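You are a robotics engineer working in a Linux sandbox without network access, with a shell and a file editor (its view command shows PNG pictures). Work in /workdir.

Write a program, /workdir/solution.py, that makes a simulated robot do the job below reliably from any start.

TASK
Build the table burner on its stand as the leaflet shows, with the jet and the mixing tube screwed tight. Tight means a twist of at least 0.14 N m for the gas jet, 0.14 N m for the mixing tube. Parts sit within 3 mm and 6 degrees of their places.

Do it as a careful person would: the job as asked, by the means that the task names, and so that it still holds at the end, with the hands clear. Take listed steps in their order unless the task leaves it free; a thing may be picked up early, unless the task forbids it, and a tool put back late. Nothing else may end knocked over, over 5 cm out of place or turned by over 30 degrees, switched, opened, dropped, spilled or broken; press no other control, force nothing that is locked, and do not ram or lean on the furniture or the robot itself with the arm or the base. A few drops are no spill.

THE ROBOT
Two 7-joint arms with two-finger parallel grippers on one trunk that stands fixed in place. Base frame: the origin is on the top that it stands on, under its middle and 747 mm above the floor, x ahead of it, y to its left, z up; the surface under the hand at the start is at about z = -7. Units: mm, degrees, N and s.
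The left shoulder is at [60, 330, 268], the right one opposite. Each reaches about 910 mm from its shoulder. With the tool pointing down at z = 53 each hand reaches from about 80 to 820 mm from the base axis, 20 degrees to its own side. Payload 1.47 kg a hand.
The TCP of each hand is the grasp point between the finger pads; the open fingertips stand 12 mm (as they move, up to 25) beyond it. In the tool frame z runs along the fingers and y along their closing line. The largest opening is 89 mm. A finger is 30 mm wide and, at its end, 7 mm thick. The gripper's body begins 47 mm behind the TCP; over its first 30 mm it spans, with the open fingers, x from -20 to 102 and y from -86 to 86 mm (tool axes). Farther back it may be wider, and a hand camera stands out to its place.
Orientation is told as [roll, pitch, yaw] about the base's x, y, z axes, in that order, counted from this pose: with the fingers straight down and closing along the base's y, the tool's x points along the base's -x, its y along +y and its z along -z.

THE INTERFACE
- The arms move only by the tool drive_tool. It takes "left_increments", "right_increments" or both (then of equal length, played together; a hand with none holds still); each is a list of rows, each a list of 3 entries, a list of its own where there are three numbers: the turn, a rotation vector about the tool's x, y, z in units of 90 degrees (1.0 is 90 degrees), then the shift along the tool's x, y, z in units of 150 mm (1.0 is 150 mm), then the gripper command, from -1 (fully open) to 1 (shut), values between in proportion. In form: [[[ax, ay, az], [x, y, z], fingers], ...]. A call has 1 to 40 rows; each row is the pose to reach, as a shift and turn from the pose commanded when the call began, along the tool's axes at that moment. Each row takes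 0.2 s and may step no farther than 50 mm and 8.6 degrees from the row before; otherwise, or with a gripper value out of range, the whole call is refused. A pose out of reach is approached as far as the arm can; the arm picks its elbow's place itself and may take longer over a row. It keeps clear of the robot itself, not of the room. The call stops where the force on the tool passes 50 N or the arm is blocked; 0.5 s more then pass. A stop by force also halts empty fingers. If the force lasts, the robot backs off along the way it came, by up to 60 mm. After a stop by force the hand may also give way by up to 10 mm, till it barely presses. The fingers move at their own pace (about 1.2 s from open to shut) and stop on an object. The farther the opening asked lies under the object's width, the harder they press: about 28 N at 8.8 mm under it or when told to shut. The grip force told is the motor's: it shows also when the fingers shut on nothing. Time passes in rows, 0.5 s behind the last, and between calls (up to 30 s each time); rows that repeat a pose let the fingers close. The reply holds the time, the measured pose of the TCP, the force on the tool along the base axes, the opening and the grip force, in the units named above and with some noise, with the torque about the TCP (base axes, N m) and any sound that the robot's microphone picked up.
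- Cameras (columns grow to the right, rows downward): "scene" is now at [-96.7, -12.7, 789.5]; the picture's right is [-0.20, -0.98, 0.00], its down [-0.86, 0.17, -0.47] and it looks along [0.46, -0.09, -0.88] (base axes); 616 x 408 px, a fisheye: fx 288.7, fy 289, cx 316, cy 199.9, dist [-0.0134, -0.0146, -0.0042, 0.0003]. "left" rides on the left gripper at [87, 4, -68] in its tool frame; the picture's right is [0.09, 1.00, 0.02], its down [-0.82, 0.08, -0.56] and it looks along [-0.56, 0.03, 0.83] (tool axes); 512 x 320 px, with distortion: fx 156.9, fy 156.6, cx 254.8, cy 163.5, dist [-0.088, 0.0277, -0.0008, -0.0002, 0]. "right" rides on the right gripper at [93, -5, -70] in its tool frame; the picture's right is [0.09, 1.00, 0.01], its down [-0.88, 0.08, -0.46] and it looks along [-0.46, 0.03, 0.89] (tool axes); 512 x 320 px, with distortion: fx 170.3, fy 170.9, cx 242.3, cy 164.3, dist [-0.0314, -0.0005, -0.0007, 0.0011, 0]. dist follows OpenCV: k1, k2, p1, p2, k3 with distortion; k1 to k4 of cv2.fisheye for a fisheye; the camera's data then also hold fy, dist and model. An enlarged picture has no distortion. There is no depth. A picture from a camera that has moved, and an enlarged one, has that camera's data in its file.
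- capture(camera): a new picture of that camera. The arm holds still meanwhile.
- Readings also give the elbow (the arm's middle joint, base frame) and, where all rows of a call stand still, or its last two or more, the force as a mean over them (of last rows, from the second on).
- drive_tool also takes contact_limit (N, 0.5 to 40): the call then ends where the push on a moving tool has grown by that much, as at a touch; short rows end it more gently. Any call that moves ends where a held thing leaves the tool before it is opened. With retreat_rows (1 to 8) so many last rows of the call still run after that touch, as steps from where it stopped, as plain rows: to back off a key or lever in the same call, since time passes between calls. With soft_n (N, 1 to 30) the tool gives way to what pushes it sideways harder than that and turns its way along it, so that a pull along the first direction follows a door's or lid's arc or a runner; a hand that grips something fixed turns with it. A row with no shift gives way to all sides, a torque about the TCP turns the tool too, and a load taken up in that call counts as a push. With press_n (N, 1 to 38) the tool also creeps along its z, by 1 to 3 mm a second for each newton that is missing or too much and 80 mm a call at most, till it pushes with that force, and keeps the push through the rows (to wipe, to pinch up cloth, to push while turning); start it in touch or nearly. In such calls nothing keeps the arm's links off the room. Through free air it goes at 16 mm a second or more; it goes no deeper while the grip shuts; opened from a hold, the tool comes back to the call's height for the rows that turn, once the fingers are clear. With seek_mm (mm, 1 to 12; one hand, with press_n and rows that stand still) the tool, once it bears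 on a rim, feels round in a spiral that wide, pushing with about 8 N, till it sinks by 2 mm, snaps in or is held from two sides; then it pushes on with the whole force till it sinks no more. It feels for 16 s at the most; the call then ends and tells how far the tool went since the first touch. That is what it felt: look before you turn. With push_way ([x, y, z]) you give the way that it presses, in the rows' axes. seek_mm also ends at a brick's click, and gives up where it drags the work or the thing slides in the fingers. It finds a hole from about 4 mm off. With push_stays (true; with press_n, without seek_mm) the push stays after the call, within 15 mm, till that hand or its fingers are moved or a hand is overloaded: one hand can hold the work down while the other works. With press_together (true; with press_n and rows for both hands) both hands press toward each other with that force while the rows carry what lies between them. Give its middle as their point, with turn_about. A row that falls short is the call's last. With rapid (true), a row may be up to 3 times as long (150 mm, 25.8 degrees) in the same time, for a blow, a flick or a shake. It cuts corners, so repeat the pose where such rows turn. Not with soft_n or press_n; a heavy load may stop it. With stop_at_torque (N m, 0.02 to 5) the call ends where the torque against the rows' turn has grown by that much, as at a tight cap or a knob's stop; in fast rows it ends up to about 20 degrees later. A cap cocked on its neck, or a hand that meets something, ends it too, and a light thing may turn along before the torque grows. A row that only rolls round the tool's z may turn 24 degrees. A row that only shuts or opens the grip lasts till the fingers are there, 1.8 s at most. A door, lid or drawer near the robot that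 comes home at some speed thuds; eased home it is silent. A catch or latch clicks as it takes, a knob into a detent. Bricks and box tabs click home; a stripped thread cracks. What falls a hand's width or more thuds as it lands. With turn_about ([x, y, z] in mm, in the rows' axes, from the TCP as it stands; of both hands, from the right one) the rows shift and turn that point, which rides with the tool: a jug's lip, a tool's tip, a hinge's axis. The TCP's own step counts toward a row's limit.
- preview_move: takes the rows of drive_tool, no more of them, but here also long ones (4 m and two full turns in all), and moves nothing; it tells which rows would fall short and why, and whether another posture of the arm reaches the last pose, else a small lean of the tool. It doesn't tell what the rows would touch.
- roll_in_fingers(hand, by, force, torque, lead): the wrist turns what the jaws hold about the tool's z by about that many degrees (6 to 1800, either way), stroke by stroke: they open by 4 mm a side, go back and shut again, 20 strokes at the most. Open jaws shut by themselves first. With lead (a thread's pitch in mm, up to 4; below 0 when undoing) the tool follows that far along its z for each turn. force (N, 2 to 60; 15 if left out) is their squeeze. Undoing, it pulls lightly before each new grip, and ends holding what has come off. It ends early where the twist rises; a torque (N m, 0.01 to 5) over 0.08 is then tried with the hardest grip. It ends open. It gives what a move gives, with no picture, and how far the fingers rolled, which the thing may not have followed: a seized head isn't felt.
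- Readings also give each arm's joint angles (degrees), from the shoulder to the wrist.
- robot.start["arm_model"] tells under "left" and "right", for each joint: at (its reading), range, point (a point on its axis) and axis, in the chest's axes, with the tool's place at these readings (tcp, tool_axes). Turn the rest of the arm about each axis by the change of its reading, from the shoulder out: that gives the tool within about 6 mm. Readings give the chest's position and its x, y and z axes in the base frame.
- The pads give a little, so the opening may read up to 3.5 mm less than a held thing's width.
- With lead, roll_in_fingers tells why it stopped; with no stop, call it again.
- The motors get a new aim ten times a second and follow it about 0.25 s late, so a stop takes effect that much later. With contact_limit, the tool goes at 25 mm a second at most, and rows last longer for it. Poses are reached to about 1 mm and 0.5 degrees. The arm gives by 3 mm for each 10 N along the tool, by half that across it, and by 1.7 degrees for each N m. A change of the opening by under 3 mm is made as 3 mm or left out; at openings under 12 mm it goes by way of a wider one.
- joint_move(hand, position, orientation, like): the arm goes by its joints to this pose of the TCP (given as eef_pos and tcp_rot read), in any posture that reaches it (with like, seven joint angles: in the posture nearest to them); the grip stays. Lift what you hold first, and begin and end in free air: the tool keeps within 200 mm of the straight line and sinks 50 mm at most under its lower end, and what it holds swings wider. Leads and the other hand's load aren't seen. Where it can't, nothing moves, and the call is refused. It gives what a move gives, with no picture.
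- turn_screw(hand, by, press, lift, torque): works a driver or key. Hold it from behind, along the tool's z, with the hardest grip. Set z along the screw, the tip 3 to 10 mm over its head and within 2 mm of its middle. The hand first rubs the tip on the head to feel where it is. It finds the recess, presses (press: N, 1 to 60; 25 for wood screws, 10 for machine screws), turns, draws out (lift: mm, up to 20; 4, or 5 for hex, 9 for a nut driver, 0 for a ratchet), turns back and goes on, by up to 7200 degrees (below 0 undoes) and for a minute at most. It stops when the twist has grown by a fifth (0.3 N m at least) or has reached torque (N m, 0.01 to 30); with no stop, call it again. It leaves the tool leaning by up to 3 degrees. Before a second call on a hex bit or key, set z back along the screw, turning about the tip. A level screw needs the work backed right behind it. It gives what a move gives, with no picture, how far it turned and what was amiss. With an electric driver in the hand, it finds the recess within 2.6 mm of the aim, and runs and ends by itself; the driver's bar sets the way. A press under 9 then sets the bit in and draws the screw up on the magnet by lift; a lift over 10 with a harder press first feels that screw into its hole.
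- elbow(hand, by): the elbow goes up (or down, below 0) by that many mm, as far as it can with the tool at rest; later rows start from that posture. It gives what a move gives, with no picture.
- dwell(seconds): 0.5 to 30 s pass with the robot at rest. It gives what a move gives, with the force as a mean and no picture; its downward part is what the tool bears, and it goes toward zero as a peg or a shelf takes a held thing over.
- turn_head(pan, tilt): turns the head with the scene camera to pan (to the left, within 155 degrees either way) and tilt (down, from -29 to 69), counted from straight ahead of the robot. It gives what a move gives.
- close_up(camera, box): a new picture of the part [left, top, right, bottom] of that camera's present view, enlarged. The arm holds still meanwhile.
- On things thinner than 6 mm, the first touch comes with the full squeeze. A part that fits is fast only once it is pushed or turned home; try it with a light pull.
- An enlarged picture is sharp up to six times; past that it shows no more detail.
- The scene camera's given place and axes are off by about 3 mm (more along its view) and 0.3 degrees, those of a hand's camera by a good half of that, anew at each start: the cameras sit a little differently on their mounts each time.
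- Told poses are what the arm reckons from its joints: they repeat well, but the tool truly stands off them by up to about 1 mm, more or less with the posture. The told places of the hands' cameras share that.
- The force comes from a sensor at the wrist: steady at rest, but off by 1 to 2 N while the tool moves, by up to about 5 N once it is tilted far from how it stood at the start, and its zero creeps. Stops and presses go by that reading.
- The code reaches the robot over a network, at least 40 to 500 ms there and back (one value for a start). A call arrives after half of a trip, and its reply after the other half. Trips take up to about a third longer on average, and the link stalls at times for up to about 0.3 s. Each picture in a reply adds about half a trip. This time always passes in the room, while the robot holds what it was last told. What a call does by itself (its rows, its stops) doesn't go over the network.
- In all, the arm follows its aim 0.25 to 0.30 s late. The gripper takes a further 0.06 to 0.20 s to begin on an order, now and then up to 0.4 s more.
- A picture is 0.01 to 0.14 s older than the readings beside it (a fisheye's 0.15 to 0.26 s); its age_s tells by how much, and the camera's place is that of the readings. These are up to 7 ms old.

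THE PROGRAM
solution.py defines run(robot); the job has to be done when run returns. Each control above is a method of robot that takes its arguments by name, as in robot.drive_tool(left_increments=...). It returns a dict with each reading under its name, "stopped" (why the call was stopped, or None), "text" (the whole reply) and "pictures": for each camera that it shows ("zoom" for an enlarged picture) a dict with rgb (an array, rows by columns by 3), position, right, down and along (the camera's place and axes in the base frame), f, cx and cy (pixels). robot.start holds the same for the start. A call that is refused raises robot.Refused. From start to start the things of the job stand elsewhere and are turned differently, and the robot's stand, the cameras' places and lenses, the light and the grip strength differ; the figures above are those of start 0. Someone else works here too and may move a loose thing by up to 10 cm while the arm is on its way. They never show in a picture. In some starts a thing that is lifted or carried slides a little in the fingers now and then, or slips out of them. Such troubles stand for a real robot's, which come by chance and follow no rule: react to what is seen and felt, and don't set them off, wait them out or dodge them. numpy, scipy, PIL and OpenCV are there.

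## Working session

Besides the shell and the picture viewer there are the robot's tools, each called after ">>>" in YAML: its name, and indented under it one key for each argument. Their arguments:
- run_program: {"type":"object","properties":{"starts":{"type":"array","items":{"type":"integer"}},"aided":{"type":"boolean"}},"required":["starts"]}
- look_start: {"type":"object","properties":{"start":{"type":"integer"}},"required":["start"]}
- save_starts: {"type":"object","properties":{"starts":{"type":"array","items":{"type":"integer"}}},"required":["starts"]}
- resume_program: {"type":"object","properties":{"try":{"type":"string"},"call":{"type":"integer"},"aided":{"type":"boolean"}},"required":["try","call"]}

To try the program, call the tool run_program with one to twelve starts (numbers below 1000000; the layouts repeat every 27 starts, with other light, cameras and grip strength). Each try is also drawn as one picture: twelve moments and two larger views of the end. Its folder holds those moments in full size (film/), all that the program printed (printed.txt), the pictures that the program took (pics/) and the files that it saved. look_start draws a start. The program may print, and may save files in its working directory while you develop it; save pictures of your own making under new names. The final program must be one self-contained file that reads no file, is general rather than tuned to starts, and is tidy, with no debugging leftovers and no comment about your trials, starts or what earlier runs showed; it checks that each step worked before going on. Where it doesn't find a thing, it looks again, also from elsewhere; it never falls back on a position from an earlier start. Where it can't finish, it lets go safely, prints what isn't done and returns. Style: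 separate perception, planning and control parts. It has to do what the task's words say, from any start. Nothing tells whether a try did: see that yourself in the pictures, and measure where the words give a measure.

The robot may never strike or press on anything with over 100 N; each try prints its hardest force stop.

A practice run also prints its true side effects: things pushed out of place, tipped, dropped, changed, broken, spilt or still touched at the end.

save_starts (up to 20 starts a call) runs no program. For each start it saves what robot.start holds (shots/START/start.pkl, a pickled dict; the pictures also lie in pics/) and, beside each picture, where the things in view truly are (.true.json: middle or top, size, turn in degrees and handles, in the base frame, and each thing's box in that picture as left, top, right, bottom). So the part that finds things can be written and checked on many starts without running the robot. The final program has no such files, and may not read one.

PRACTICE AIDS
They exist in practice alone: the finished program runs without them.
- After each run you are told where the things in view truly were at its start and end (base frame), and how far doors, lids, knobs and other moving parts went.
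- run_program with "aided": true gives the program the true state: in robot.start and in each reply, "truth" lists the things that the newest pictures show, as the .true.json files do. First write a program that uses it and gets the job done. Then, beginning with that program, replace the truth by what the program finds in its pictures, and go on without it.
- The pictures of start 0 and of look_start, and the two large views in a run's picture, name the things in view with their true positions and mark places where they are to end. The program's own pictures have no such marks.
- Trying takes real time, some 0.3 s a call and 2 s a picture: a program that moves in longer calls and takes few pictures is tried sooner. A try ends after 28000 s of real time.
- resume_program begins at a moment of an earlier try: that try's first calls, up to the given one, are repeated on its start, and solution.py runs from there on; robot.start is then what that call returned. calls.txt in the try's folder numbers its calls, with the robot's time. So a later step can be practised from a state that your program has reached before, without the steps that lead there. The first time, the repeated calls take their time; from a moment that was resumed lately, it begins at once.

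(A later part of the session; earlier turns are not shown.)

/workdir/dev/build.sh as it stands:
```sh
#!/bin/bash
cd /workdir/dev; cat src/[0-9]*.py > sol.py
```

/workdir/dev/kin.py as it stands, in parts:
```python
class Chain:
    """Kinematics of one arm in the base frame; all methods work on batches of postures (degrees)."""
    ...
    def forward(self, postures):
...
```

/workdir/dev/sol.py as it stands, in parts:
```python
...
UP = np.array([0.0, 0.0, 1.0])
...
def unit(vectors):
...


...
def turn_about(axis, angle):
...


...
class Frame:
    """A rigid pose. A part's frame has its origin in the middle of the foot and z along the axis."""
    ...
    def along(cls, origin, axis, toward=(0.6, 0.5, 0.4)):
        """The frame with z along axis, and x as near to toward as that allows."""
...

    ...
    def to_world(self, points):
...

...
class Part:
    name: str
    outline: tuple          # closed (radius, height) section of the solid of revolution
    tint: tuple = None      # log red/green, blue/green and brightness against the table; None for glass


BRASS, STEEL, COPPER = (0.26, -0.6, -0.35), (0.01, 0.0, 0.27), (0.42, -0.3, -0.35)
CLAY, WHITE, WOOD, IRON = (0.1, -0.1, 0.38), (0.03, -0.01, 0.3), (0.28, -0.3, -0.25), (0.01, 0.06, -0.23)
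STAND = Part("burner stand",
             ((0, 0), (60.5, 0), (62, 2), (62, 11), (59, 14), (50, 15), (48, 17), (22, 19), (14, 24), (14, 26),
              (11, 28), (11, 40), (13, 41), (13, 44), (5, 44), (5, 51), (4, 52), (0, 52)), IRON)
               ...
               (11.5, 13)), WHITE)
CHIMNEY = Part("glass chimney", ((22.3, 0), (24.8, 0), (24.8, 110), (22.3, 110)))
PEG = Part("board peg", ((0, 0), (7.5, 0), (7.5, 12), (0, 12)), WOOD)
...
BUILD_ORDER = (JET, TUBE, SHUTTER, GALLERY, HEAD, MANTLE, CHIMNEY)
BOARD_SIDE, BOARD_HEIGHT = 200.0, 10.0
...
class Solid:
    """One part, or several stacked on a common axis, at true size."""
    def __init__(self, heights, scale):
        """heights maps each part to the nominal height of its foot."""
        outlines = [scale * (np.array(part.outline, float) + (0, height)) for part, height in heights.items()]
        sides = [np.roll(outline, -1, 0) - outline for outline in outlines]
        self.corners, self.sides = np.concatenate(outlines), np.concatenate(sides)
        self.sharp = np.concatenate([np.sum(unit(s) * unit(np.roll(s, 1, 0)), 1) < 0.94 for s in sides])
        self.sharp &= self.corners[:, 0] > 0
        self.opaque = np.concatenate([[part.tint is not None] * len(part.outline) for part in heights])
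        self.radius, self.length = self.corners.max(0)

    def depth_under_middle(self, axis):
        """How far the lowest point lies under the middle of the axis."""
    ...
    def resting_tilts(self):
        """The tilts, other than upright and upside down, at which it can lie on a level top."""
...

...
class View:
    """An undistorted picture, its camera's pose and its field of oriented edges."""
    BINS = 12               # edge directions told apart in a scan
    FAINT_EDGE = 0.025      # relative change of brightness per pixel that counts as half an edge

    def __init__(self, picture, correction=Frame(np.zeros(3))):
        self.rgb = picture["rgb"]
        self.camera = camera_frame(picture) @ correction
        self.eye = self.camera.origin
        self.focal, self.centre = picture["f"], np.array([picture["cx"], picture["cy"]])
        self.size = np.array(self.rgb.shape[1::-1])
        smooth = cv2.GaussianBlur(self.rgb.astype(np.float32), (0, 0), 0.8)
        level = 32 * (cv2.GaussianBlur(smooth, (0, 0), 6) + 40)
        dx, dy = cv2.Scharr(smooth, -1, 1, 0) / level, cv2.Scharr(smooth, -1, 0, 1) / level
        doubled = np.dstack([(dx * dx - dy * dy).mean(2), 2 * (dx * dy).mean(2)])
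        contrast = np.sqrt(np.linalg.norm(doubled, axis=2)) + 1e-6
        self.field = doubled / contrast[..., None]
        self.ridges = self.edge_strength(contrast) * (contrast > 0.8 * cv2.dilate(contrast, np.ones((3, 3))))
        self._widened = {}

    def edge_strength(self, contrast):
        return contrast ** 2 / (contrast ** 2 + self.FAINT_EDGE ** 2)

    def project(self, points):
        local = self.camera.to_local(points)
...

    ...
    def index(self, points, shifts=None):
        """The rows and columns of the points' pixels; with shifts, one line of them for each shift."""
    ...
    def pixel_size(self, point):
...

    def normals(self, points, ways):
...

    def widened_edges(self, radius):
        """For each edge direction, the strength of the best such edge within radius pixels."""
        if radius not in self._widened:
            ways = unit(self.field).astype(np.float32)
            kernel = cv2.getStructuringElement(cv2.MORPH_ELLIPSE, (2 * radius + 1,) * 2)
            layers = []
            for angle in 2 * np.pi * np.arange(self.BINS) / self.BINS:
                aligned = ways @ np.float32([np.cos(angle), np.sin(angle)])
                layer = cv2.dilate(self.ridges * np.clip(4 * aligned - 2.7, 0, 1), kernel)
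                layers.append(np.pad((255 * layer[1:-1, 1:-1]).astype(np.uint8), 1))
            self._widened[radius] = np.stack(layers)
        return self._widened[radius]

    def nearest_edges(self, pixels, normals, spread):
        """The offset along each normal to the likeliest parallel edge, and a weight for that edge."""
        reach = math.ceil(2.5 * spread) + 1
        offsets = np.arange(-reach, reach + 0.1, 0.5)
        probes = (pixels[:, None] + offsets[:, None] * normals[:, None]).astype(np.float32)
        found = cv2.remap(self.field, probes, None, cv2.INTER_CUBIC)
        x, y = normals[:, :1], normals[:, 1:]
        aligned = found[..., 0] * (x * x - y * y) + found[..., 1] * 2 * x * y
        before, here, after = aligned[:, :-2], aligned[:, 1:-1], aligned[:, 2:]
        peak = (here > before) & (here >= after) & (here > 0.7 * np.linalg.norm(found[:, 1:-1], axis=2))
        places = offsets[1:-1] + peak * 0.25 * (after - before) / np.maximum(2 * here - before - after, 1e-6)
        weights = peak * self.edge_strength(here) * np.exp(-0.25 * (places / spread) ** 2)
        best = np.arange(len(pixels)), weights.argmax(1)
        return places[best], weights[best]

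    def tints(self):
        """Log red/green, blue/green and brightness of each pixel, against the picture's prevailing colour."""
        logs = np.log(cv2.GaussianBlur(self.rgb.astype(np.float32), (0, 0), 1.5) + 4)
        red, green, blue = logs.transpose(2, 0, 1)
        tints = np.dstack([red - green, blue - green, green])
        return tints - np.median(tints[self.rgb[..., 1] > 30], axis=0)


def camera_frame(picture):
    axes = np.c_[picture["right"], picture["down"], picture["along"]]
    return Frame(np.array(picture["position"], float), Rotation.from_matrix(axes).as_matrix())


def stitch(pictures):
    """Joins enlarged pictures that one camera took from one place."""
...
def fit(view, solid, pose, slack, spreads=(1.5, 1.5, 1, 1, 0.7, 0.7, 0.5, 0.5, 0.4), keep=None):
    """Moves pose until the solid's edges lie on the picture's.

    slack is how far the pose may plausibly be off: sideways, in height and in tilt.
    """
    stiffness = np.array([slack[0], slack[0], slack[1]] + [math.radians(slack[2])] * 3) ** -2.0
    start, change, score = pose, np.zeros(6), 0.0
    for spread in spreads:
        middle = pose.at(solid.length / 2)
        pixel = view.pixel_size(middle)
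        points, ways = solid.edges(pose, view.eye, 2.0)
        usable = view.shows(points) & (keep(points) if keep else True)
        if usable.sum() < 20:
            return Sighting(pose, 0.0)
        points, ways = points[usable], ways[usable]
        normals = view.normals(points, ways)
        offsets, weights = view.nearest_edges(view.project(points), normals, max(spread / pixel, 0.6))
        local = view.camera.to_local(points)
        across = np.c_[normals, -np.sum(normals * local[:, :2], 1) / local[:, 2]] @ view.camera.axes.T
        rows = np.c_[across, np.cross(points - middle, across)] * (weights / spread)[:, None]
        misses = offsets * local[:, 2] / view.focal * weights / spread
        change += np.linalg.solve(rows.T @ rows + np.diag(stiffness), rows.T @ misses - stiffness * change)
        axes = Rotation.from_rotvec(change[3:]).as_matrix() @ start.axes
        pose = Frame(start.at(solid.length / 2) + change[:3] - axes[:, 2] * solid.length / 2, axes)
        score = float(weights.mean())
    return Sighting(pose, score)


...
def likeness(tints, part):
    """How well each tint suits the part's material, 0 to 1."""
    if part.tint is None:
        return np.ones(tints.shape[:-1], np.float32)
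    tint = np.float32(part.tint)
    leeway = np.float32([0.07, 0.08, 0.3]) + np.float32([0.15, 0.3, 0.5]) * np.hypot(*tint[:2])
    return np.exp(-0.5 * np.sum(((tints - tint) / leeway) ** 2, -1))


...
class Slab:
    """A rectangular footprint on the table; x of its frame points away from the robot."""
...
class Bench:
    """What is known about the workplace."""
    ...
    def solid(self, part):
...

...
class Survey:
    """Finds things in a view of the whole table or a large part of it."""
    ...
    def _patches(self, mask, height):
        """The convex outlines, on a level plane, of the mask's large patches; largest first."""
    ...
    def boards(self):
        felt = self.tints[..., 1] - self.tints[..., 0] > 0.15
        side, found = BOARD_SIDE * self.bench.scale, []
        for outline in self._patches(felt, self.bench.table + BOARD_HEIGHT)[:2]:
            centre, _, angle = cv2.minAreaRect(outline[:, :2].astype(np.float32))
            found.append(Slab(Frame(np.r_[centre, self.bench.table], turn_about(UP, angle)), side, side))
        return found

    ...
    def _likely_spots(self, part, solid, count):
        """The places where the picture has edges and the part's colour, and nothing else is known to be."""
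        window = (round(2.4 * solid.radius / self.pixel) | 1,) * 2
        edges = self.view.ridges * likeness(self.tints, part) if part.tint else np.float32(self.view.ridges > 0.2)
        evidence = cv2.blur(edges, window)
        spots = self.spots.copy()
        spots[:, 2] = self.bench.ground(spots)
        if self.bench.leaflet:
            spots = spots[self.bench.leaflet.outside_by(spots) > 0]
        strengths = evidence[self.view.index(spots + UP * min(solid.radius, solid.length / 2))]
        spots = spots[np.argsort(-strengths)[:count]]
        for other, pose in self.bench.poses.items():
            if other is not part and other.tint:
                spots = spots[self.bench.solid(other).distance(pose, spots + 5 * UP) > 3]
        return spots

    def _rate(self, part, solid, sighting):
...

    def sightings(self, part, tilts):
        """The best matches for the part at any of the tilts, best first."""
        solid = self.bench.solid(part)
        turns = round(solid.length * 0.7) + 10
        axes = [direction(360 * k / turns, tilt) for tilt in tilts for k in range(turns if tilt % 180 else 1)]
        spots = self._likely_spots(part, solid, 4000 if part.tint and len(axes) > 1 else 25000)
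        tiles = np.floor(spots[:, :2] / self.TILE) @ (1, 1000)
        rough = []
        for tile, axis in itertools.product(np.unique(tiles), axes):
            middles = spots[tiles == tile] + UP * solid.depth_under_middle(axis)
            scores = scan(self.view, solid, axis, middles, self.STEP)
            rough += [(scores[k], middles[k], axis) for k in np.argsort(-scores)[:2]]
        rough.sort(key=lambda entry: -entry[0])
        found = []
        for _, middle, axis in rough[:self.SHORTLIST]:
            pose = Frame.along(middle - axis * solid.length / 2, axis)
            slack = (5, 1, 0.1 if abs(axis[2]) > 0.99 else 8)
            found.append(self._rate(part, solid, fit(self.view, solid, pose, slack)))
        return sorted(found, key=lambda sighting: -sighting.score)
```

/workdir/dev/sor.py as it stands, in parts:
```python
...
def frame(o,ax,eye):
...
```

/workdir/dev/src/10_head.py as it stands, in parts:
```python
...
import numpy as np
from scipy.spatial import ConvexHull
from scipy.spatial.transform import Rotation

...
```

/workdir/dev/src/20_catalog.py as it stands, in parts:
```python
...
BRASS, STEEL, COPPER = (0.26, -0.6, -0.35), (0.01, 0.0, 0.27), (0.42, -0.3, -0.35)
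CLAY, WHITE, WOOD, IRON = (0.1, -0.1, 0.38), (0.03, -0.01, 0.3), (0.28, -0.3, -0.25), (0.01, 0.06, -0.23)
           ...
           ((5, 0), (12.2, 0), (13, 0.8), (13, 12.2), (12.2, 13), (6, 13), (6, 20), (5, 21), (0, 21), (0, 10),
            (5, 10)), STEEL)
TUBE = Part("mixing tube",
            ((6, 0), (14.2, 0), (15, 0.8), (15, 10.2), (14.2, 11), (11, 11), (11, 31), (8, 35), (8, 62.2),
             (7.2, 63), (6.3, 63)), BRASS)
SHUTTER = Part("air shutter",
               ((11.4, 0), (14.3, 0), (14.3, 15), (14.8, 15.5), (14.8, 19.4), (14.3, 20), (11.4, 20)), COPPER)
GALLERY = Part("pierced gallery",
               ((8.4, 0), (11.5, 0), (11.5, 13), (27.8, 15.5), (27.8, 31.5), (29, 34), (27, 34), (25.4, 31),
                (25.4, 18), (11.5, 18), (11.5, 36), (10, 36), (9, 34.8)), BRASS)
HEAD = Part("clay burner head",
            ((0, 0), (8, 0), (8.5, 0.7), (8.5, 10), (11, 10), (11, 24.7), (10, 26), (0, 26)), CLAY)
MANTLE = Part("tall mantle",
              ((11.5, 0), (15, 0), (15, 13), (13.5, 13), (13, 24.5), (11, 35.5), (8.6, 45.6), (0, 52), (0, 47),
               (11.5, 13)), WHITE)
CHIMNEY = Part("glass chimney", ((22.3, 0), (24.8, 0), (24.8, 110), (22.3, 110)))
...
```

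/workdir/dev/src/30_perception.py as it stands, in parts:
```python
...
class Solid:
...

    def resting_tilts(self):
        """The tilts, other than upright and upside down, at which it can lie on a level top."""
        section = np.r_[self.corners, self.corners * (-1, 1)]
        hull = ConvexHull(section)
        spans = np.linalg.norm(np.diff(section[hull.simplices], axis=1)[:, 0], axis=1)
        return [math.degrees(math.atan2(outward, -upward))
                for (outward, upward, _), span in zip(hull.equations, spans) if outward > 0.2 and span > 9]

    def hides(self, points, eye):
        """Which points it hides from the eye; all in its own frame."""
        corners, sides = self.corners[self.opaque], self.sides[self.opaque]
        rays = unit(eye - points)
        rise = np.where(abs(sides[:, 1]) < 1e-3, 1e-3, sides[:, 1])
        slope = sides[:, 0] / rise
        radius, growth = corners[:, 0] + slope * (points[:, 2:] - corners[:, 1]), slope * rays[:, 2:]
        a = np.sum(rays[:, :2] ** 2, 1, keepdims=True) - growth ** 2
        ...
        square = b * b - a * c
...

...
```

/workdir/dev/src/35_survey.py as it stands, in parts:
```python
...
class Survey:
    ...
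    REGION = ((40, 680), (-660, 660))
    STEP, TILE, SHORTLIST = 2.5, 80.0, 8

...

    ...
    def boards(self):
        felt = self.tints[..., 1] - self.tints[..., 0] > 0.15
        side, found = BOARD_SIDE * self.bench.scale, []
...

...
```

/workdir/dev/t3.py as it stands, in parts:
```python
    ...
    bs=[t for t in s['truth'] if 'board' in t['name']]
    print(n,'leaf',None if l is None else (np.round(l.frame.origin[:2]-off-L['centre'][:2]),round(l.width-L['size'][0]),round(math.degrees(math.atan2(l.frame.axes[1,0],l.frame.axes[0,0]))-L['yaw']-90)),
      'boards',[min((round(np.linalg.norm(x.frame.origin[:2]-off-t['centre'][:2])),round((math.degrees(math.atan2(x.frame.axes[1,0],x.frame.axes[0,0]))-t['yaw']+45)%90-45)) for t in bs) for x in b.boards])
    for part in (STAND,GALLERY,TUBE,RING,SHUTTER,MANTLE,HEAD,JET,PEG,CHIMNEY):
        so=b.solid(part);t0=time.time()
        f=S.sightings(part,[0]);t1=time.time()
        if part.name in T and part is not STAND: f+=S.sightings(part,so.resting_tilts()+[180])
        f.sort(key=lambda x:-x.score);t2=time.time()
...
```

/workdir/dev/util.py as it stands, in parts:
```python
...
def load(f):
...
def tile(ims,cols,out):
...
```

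View /workdir/pics/a.png

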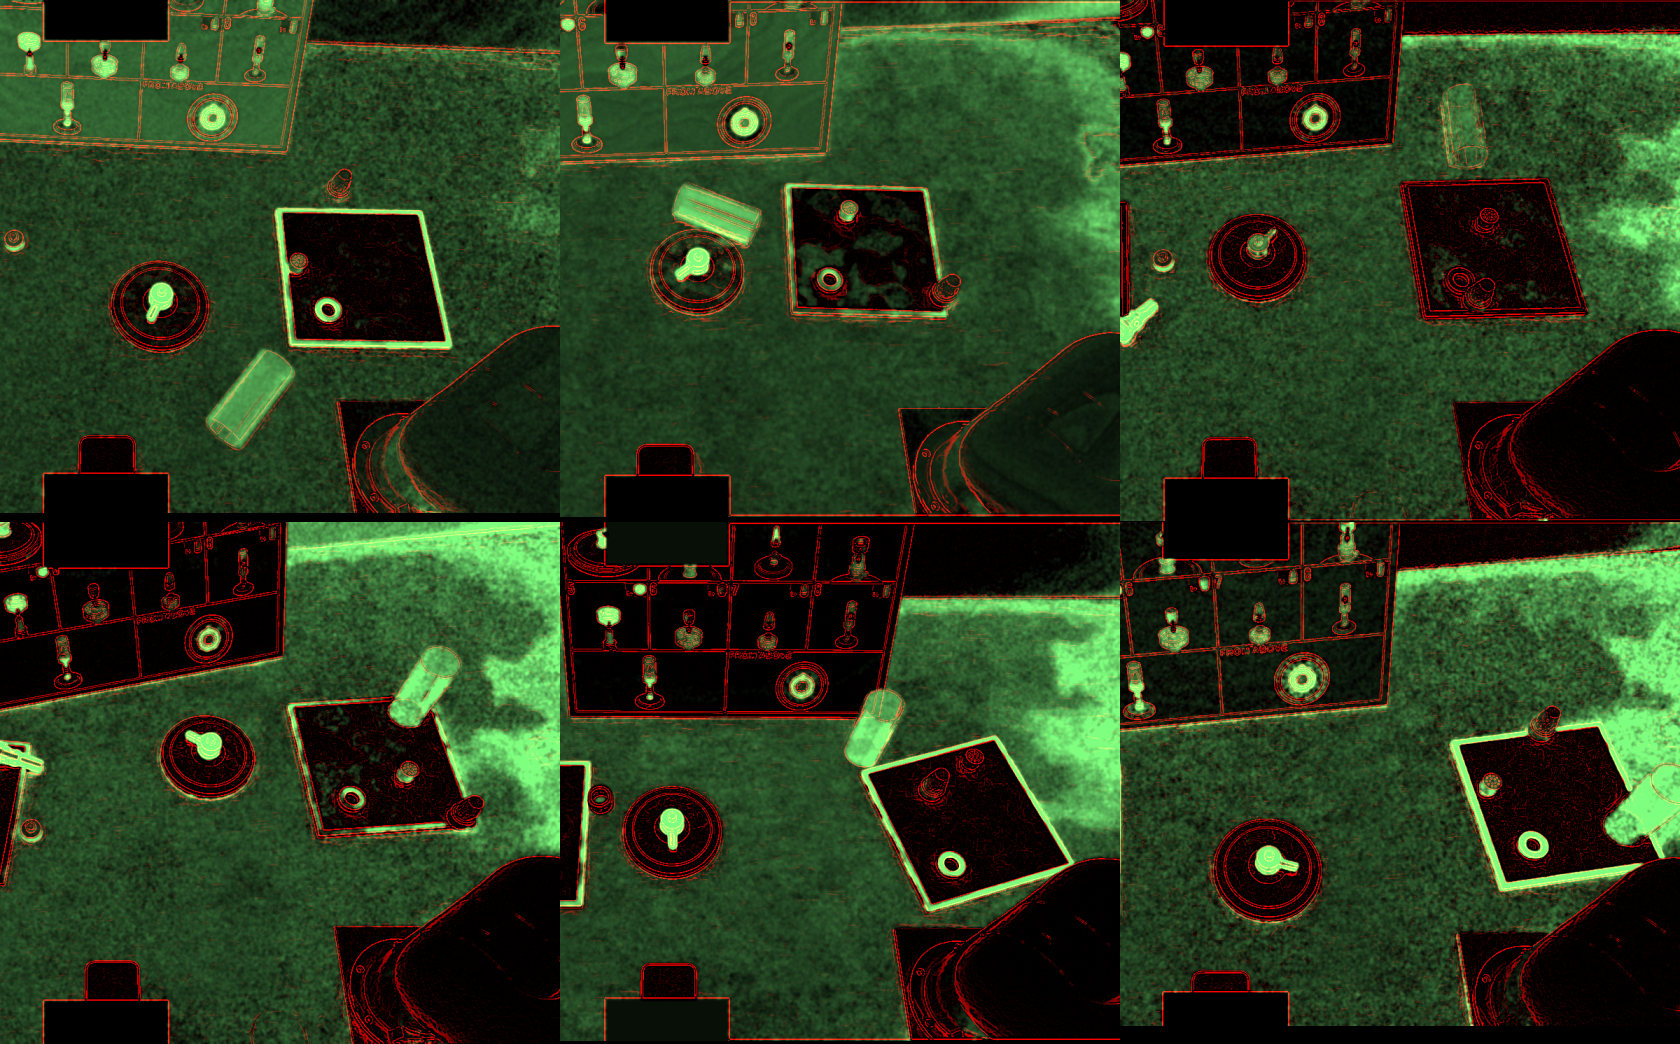

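```bash
cd /workdir/dev && python3 - <<'E'
s=open('src/20_catalog.py').read()
s=s.replace("""    tint: tuple = None      # log red/green, blue/green and brightness against the table; None for glass
""","""    tint: tuple             # log red/green, blue/green and brightness, against the table
""").replace("(24.8, 110), (22.3, 110)))","(24.8, 110), (22.3, 110)), GLASS)").replace("BRASS, STEEL, COPPER = (0.26, -0.6, -0.35), (0.01, 0.0, 0.27), (0.42, -0.3, -0.35)","BRASS, STEEL, COPPER, GLASS = (0.26, -0.6, -0.35), (0.01, 0.0, 0.27), (0.42, -0.3, -0.35), (-0.08, 0.0, -0.1)")
open('src/20_catalog.py','w').write(s)
s=open('src/30_perception.py').read()
s=s.replace("[[part.tint is not None] * len","[[part.tint is not GLASS] * len")
s=s.replace("""        self.radius, self.length = self.corners.max(0)
""","""        self.radius, self.length = self.corners.max(0)
        self.faint_edge = 0.025 if self.opaque[-1] else 0.012
""")
s=s.replace("    FAINT_EDGE = 0.025      # relative change of brightness per pixel that counts as half an edge\n","")
s=s.replace("""        self.ridges = self.edge_strength(contrast) * (""","""        self.ridges = contrast * (""").replace("""
    def edge_strength(self, contrast):
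        return contrast ** 2 / (contrast ** 2 + self.FAINT_EDGE ** 2)
""","")
s=s.replace("def widened_edges(self, radius):","def widened_edges(self, radius, faint):").replace("if radius not in self._widened:","if (radius, faint) not in self._widened:").replace("self._widened[radius]","self._widened[radius, faint]")
s=s.replace("ways = unit(self.field).astype(np.float32)\n","ways, strength = unit(self.field).astype(np.float32), edge_strength(self.ridges, faint)\n").replace("cv2.dilate(self.ridges * np.clip","cv2.dilate(strength * np.clip")
s=s.replace("def nearest_edges(self, pixels, normals, spread):","def nearest_edges(self, pixels, normals, spread, faint):").replace("self.edge_strength(here)","edge_strength(here, faint)")
s=s.replace("max(spread / pixel, 0.6))","max(spread / pixel, 0.6), solid.faint_edge)")
s=s.replace("def camera_frame(","""def edge_strength(contrast, faint):
    \"\"\"Maps the relative change of brightness per pixel to 0..1; a faint edge counts half.\"\"\"
    return contrast ** 2 / (contrast ** 2 + faint ** 2)


def direction_bins(normals):
    \"\"\"Each edge's direction bin, and weights that keep one direction from ruling a score.\"\"\"
    bins = np.rint(np.arctan2(normals[:, 1], normals[:, 0]) / np.pi * View.BINS).astype(int) % View.BINS
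    weights = 1 / (np.bincount(bins)[bins] + len(bins) / View.BINS)
    return bins, weights / weights.sum()


def camera_frame(""")
s=s.replace("score = float(weights.mean())","score = float(weights @ direction_bins(normals)[1])")
s=s.replace("""    normals = view.normals(points, ways)
    bins = np.rint(np.arctan2(normals[:, 1], normals[:, 0]) / np.pi * View.BINS).astype(int) % View.BINS
    layers = view.widened_edges(max(1, round(0.4 * step / view.pixel_size(centre))))
    return layers[(bins, *view.index(points, middles - centre))].mean(1) / 255
""","""    bins, weights = direction_bins(view.normals(points, ways))
    layers = view.widened_edges(max(1, round(0.4 * step / view.pixel_size(centre))), solid.faint_edge)
    return layers[(bins, *view.index(points, middles - centre))] @ np.float32(weights / 255)
""")
s=s.replace("""    if part.tint is None:
        return np.ones(tints.shape[:-1], np.float32)
""","""    if part.tint is GLASS:
        return np.clip(-tints[..., 0] / 0.025, 0, 1)
""")
s=s.replace("""        return tints - np.median(tints[self.rgb[..., 1] > 30], axis=0)
""","""        covered = self.rgb.any(2)
        return (tints - np.median(tints[covered], axis=0)) * covered[..., None]
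""")
open('src/30_perception.py','w').write(s)
s=open('src/35_survey.py').read()
s=s.replace("""        edges = self.view.ridges * likeness(self.tints, part) if part.tint else np.float32(self.view.ridges > 0.2)
        evidence = cv2.blur(edges, window)
""","""        evidence = cv2.blur(edge_strength(self.view.ridges, solid.faint_edge) * likeness(self.tints, part), window)
""").replace("if other is not part and other.tint:","if other is not part:").replace("4000 if part.tint and len(axes) > 1 else 25000","4000 if part.tint is not GLASS and len(axes) > 1 else 20000")
s=s.replace("""        for outline in self._patches(felt, self.bench.table + BOARD_HEIGHT)[:2]:
            centre, _, angle = cv2.minAreaRect(outline[:, :2].astype(np.float32))
            found.append(Slab(Frame(np.r_[centre, self.bench.table], turn_about(UP, angle)), side, side))
""","""        for outline in self._patches(felt, self.bench.table + BOARD_HEIGHT):
            centre, size, angle = cv2.minAreaRect(outline[:, :2].astype(np.float32))
            if 0.6 * side < min(size) and max(size) < 1.4 * side:
                found.append(Slab(Frame(np.r_[centre, self.bench.table], turn_about(UP, angle)), side, side))
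""")
s=s.replace("""        found = []
        for _, middle, axis in rough[:self.SHORTLIST]:
            pose = Frame.along(middle - axis * solid.length / 2, axis)
            slack = (5, 1, 0.1 if abs(axis[2]) > 0.99 else 8)
            found.append(self._rate(part, solid, fit(self.view, solid, pose, slack)))
""","""        found = []
        for _, middle, axis in rough[:self.SHORTLIST]:
            standing = abs(axis[2]) > 0.99
            for lean in (0,) if standing else (-14, 0, 14):
                leaning = turn_about(np.cross(UP, axis), lean) @ axis
                pose = Frame.along(middle - leaning * solid.length / 2, leaning)
                found.append(self._rate(part, solid, fit(self.view, solid, pose, (5, 1, 0.1 if standing else 8))))
""")
open('src/35_survey.py','w').write(s)
s=open('t3.py').read()
s=s.replace("so.resting_tilts()+[180]","so.resting_tilts()").replace("    print(n,'leaf'","    if 0: print(n,'leaf'").replace("    for part in (STAND,G","    assert len(b.boards)==2\n    for part in (STAND,G")
open('t3.py','w').write(s)
E
./build.sh; export OMP_NUM_THREADS=1 OPENBLAS_NUM_THREADS=1; python3 -c "
from sol import *
for p in BUILD_ORDER: print(p.name,np.round(Solid({p:0},1).resting_tilts()))"; (timeout 500 python3 -u t3.py 0 > o0.txt &  timeout 500 python3 -u t3.py 1 > o1.txt; wait); cat o0.txt o1.txt
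```

```text
gas jet [ 90. 132.]
mixing tube [90. 98.]
air shutter [88.]
pierced gallery [86. 44.]
clay burner head [90. 75.]
tall mantle [143.  90. 103. 100. 100.]
glass chimney [90.]
    mixing tube [3.   0.   0.29 0.22 2.28] [631.52 134.5   17.19] [ 0.93  0.31 -0.19] gt [370.   147.17  26.88] [-0.23 -0.94 -0.24]Traceback (most recent call last):
  File "/workdir/dev/t3.py", line 17, in <module>
    assert len(b.boards)==2
           ^^^^^^^^^^^^^^^^
AssertionError
Traceback (most recent call last):
  File "/workdir/dev/t3.py", line 17, in <module>
    assert len(b.boards)==2
           ^^^^^^^^^^^^^^^^
AssertionError
```

```bash
cd /workdir/dev && python3 - <<'E'
from sol import *
from util import *
import pickle
ims=[]
for f in ('011_start4','011_start8','011_start9','012_start47'):
    s=pickle.load(open(f'../runs/{f}/survey.pkl','rb'));v=View(stitch(s['z4']));t=v.tints()
    im=v.rgb.copy();im[t[...,1]-t[...,0]>0.15]=(255,0,0)
    ims+=[cv2.resize(im.astype(np.uint8),None,fx=.4,fy=.4,interpolation=cv2.INTER_AREA)]
    print([np.round(b.frame.origin) for b in Survey(v,Bench()).boards()])
tile(ims,2,'../pics/a.png')
E
```

```text
[array([128., 485.,  -5.]), array([ 130., -490.,   -5.]), array([252., 261.,  -5.]), array([ 308., -334.,   -5.])]
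[array([ 97., 517.,  -5.]), array([  91., -521.,   -5.]), array([320., 237.,  -5.]), array([ 388., -359.,   -5.])]
[array([ 124., -483.,   -5.]), array([247., 227.,  -5.]), array([117., 499.,  -5.]), array([ 297., -399.,   -5.])]
[array([ 96., 508.,  -5.]), array([ 125., -486.,   -5.]), array([ 243., -284.,   -5.]), array([278., 312.,  -5.])]
```

View /workdir/pics/a.png

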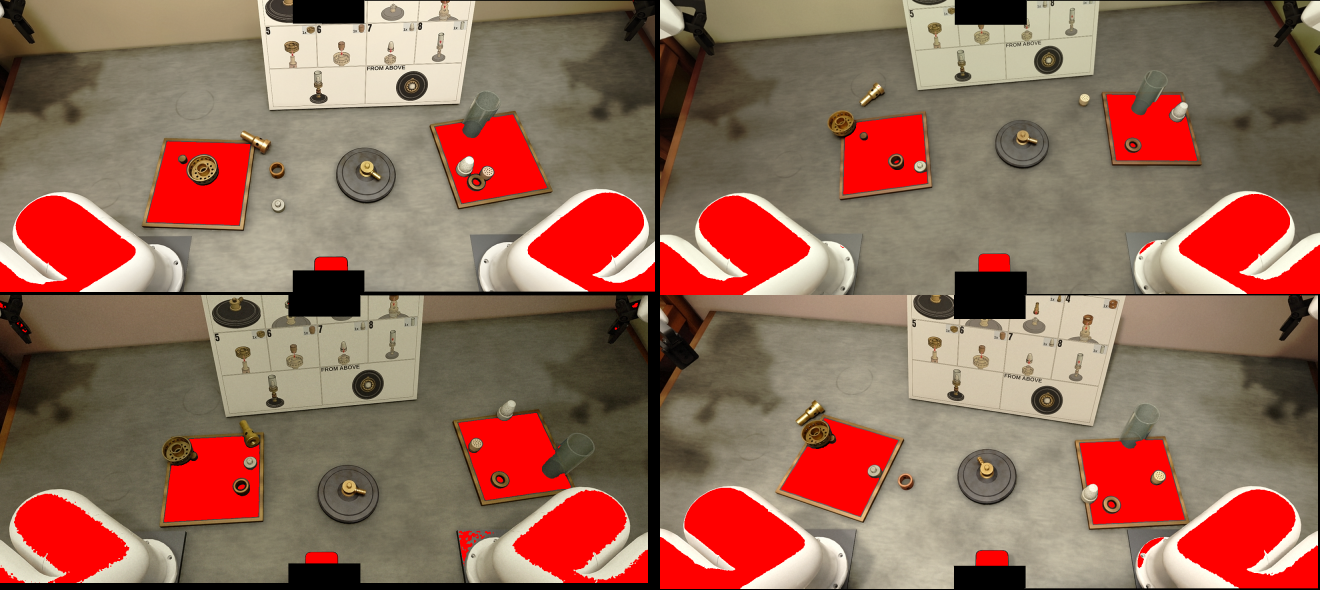

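```bash
cd /workdir/dev && python3 - <<'E'
s=open('src/20_catalog.py').read()
s=s.replace("""against the table
""","""against the table
    tilts: tuple = ()       # tilts, other than upright, at which it can lie on the table or a board's edge
""")
for a,b in (("(5, 10)), STEEL","(90, 132)"),("(6.3, 63)), BRASS","(98, 80, 110)"),("(11.4, 20)), COPPER","(90,)"),("(9, 34.8)), BRASS","(45, 86, 180)"),("(0, 26)), CLAY","(90, 180)"),("(11.5, 13)), WHITE","(100,)"),("(22.3, 110)), GLASS","(90,)")):
    s=s.replace(a+")",a+", "+b+")")
open('src/20_catalog.py','w').write(s)
s=open('src/30_perception.py').read()
a=s.index('    def resting_tilts');b=s.index('    def hides')
s=s[:a]+s[b:]
open('src/30_perception.py','w').write(s)
s=open('src/10_head.py').read().replace("from scipy.spatial import ConvexHull\n","")
open('src/10_head.py','w').write(s)
s=open('src/35_survey.py').read()
s=s.replace("felt = self.tints[..., 1] - self.tints[..., 0] > 0.15","felt = (self.tints[..., 1] - self.tints[..., 0] > 0.15) & (self.tints[..., 2] < 0)")
s=s.replace("""            standing = abs(axis[2]) > 0.99
            for lean in (0,) if standing else (-14, 0, 14):
                leaning = turn_about(np.cross(UP, axis), lean) @ axis
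                pose = Frame.along(middle - leaning * solid.length / 2, leaning)
                found.append(self._rate(part, solid, fit(self.view, solid, pose, (5, 1, 0.1 if standing else 8))))
""","""            pose = Frame.along(middle - axis * solid.length / 2, axis)
            slack = (5, 1, 0.1 if abs(axis[2]) > 0.99 else 8)
            found.append(self._rate(part, solid, fit(self.view, solid, pose, slack)))
""").replace("2.5, 80.0, 8","2.5, 80.0, 12")
open('src/35_survey.py','w').write(s)
s=open('t3.py').read()
s=s.replace("so.resting_tilts()","part.tilts")
open('t3.py','w').write(s)
E
./build.sh; export OMP_NUM_THREADS=1 OPENBLAS_NUM_THREADS=1; (timeout 500 python3 -u t3.py 0 > o0.txt &  timeout 500 python3 -u t3.py 1 > o1.txt; wait); cat o0.txt o1.txt
```

```text
    mixing tube [3.   0.   0.37 0.24 3.  ] [379.88 278.82  40.65] [ 0.29  0.86 -0.42] gt [370.   147.17  26.88] [-0.23 -0.94 -0.24]
    mixing tube [5.   0.   0.35 0.24 4.04] [318.31 291.36  41.89] [ 0.76 -0.52 -0.39] gt [142.84 160.92  14.69] [0.91 0.41 0.05]
    mixing tube [11.    0.    0.34  0.21  2.77] [285.34 436.19  36.21] [ 0.91  0.11 -0.4 ] gt [380.86 475.22  12.09] [-0.02 -1.    0.02]
burner stand [0.43 0.  ]
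  true  [0.82 0.75 0.73 0.74 0.82 0.77 0.82 0.85 0.83 0.79 0.85]
  false [0.2  0.1  0.14 0.07 0.08 0.17 0.1  0.09 0.19 0.2  0.17]
pierced gallery [0.27 1.32]
  true  [0.72 0.56 0.68 0.61 0.72 0.64 0.47 0.71 0.56 0.7  0.75]
  false [0.49 0.37 0.43 0.39 0.44 0.37 0.37 0.49 0.41 0.45 0.49]
mixing tube [0.23 3.32]
  true  [0.48 0.   0.   0.57 0.47 0.   0.45 0.61 0.58 0.63 0.45]
  false [0.41 0.37 0.35 0.36 0.35 0.34 0.3  0.41 0.35 0.34 0.37]
board ring [0.18 0.  ]
  true  [0.64 0.72 0.73 0.66 0.51 0.55 0.69 0.58 0.63 0.55 0.76]
  false [0.24 0.28 0.32 0.19 0.22 0.21 0.25 0.37 0.44 0.38 0.28]
air shutter [0.21 0.52]
  true  [0.75 0.7  0.69 0.62 0.61 0.68 0.76 0.53 0.7  0.59 0.64]
  false [0.34 0.35 0.26 0.43 0.27 0.47 0.5  0.32 0.25 0.44 0.42]
tall mantle [0.2  1.15]
  true  [0.81 0.74 0.78 0.69 0.75 0.69 0.83 0.75 0.72 0.65 0.76]
  false [0.3  0.37 0.41 0.38 0.35 0.38 0.42 0.33 0.35 0.38 0.37]
clay burner head [0.2  0.84]
  true  [0.73 0.73 0.67 0.71 0.76 0.62 0.69 0.74 0.65 0.65 0.71]
  false [0.46 0.52 0.42 0.43 0.48 0.46 0.46 0.45 0.42 0.38 0.52]
gas jet [0.22 1.24]
  true  [0.67 0.73 0.68 0.63 0.7  0.7  0.74 0.75 0.7  0.72 0.73]
  false [0.39 0.59 0.61 0.51 0.59 0.55 0.63 0.6  0.61 0.58 0.59]
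board peg [0.17 0.  ]
  true  [0.69 0.62 0.65 0.6  0.36 0.54 0.7  0.67 0.43 0.56 0.7 ]
  false [0.29 0.28 0.27 0.28 0.33 0.21 0.39 0.37 0.3  0.29 0.43]
glass chimney [0.28 6.53]
  true  [0.68 0.63 0.67 0.56 0.63 0.64 0.46 0.64 0.65 0.64 0.68]
  false [0.33 0.45 0.42 0.29 0.34 0.31 0.29 0.34 0.31 0.35 0.34]
    mixing tube [8.   0.36 0.34 0.21 3.13] [381.86 334.95  29.51] [ 0.91 -0.06 -0.42] gt [491.39 265.98  14.66] [-0.73  0.67 -0.11]
    gas jet [53.    0.6   0.59  0.22  1.26] [321.89 209.52  19.06] [ 0.77  0.36 -0.53] gt [324.26 210.62   3.04] [-0. -0.  1.]
burner stand [0.44 0.  ]
  true  [0.79 0.8  0.76 0.75 0.8  0.79 0.72 0.67 0.83 0.76 0.72]
  false [0.09 0.1  0.16 0.16 0.08 0.07 0.14 0.09 0.21 0.09 0.24]
pierced gallery [0.28 1.25]
  true  [0.57 0.73 0.64 0.52 0.65 0.38 0.67 0.63 0.53 0.59 0.53]
  false [0.36 0.5  0.47 0.38 0.48 0.27 0.44 0.47 0.36 0.46 0.4 ]
mixing tube [0.23 3.4 ]
  true  [0.65 0.49 0.56 0.36 0.46 0.48 0.51 0.53 0.51 0.56 0.51]
  false [0.51 0.35 0.31 0.34 0.4  0.31 0.34 0.37 0.3  0.4  0.34]
board ring [0.17 0.  ]
  true  [0.55 0.61 0.51 0.7  0.66 0.61 0.69 0.48 0.52 0.71 0.65]
  false [0.27 0.31 0.29 0.24 0.22 0.24 0.24 0.21 0.2  0.43 0.22]
air shutter [0.21 0.52]
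  true  [0.68 0.57 0.7  0.65 0.72 0.67 0.73 0.62 0.66 0.59 0.64]
  false [0.47 0.33 0.4  0.42 0.28 0.47 0.52 0.3  0.33 0.33 0.45]
tall mantle [0.2  1.11]
  true  [0.79 0.75 0.72 0.75 0.8  0.69 0.62 0.7  0.76 0.74 0.65]
  false [0.42 0.38 0.37 0.42 0.44 0.38 0.4  0.39 0.3  0.38 0.37]
clay burner head [0.21 0.8 ]
  true  [0.66 0.63 0.65 0.59 0.69 0.51 0.68 0.66 0.68 0.57 0.57]
  false [0.46 0.41 0.41 0.39 0.44 0.34 0.46 0.4  0.49 0.46 0.38]
gas jet [0.22 1.19]
  true  [0.65 0.73 0.72 0.6  0.7  0.72 0.66 0.67 0.74 0.6  0.6 ]
  false [0.51 0.56 0.58 0.55 0.59 0.61 0.58 0.54 0.61 0.34 0.59]
board peg [0.17 0.  ]
  true  [0.59 0.63 0.49 0.62 0.59 0.65 0.62 0.33 0.52 0.68 0.58]
  false [0.23 0.35 0.42 0.23 0.26 0.25 0.34 0.3  0.26 0.37 0.26]
glass chimney [0.28 6.57]
  true  [0.68 0.6  0.41 0.6  0.4  0.61 0.36 0.36 0.65 0.61 0.64]
  false [0.31 0.37 0.2  0.42 0.28 0.31 0.32 0.3  0.29 0.29 0.31]
```

```bash
cd /workdir/dev && python3 - <<'E'
from sol import *
from kin import *
from util import *
import pickle,base,kin
kin.np=np;kin.Rot=Rotation
np.set_printoptions(precision=1,suppress=True,linewidth=200)
s=pickle.load(open('../runs/011_start0/survey.pkl','rb'))
ch=Chain(s['start'],'left');P,A,R=ch.forward([35,-50,-42,128,-30,95,-147]);print(P[0],R[0])
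print(s['left']['left_joint angles'],s['right']['right_joint angles'],s['left']['time'],s['right']['time'])
print({k:v for k,v in s['full'].items() if k!='rgb'})
print({k:v for k,v in s['start']['pictures']['left'].items() if k!='rgb'})
T={t['name']:t for t in s['truth']};L=T['table burner leaflet'];F=Frame(np.r_[L['centre'][:2],-7],turn_about(UP,L['yaw']+90));w,d,h=L['size']
im=cv2.resize(s['full']['rgb'],None,fx=2.5,fy=2.5,interpolation=cv2.INTER_CUBIC)
for x,z in [(0,0),(0.3,1),(0.4,1),(0.5,1),(0.6,1),(1,0)]:
    for y in (-.5,.5):
        p=base.project(s['full'],F.to_world(np.array([x*d-d/2,y*w,z*h])))[0]*2.5
        cv2.circle(im,(int(p[0]),int(p[1])),2,(255,0,0),-1)
tile([im[:800]],1,'../pics/a.png')
E
```

```text
[[  59.9  330.2  267.9]
 [  59.9  330.2  267.9]
 [-124.   458.9  456.3]
 [ -83.3  473.4  486.1]
 [ 256.9  494.6  570.7]
 [ 256.9  494.6  570.7]
 [ 329.3  489.   471.2]
 [ 324.1  487.   321.5]] [[-0.9 -0.5 -0. ]
 [-0.5  0.9 -0. ]
 [ 0.   0.  -1. ]]
[34.6, -49.7, -41.8, 128.2, -29.9, 94.6, -147.7] [34.2, -49.7, -41.7, 128.2, -29.6, 94.6, -140.9] 2.5 4.3
{'position': array([-95.7,   0.1, 789.2]), 'right': array([ 0., -1.,  0.]), 'down': array([-0.9, -0. , -0.5]), 'along': array([ 0.5,  0. , -0.9]), 'f': 288.7, 'cx': 316.0, 'cy': 199.9, 'fy': 289.0, 'dist': array([-0., -0., -0.,  0.]), 'model': 'fisheye', 'age_s': 0.179}
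{'position': array([351.1, 239.6, 367.4]), 'right': array([-0.1,  1. , -0. ]), 'down': array([0.8, 0.1, 0.6]), 'along': array([ 0.6,  0. , -0.8]), 'f': 156.9, 'cx': 254.8, 'cy': 163.5, 'fy': 156.6, 'dist': array([-0.1,  0. , -0. , -0. ,  0. ]), 'model': 'radial', 'age_s': 0.023}
```

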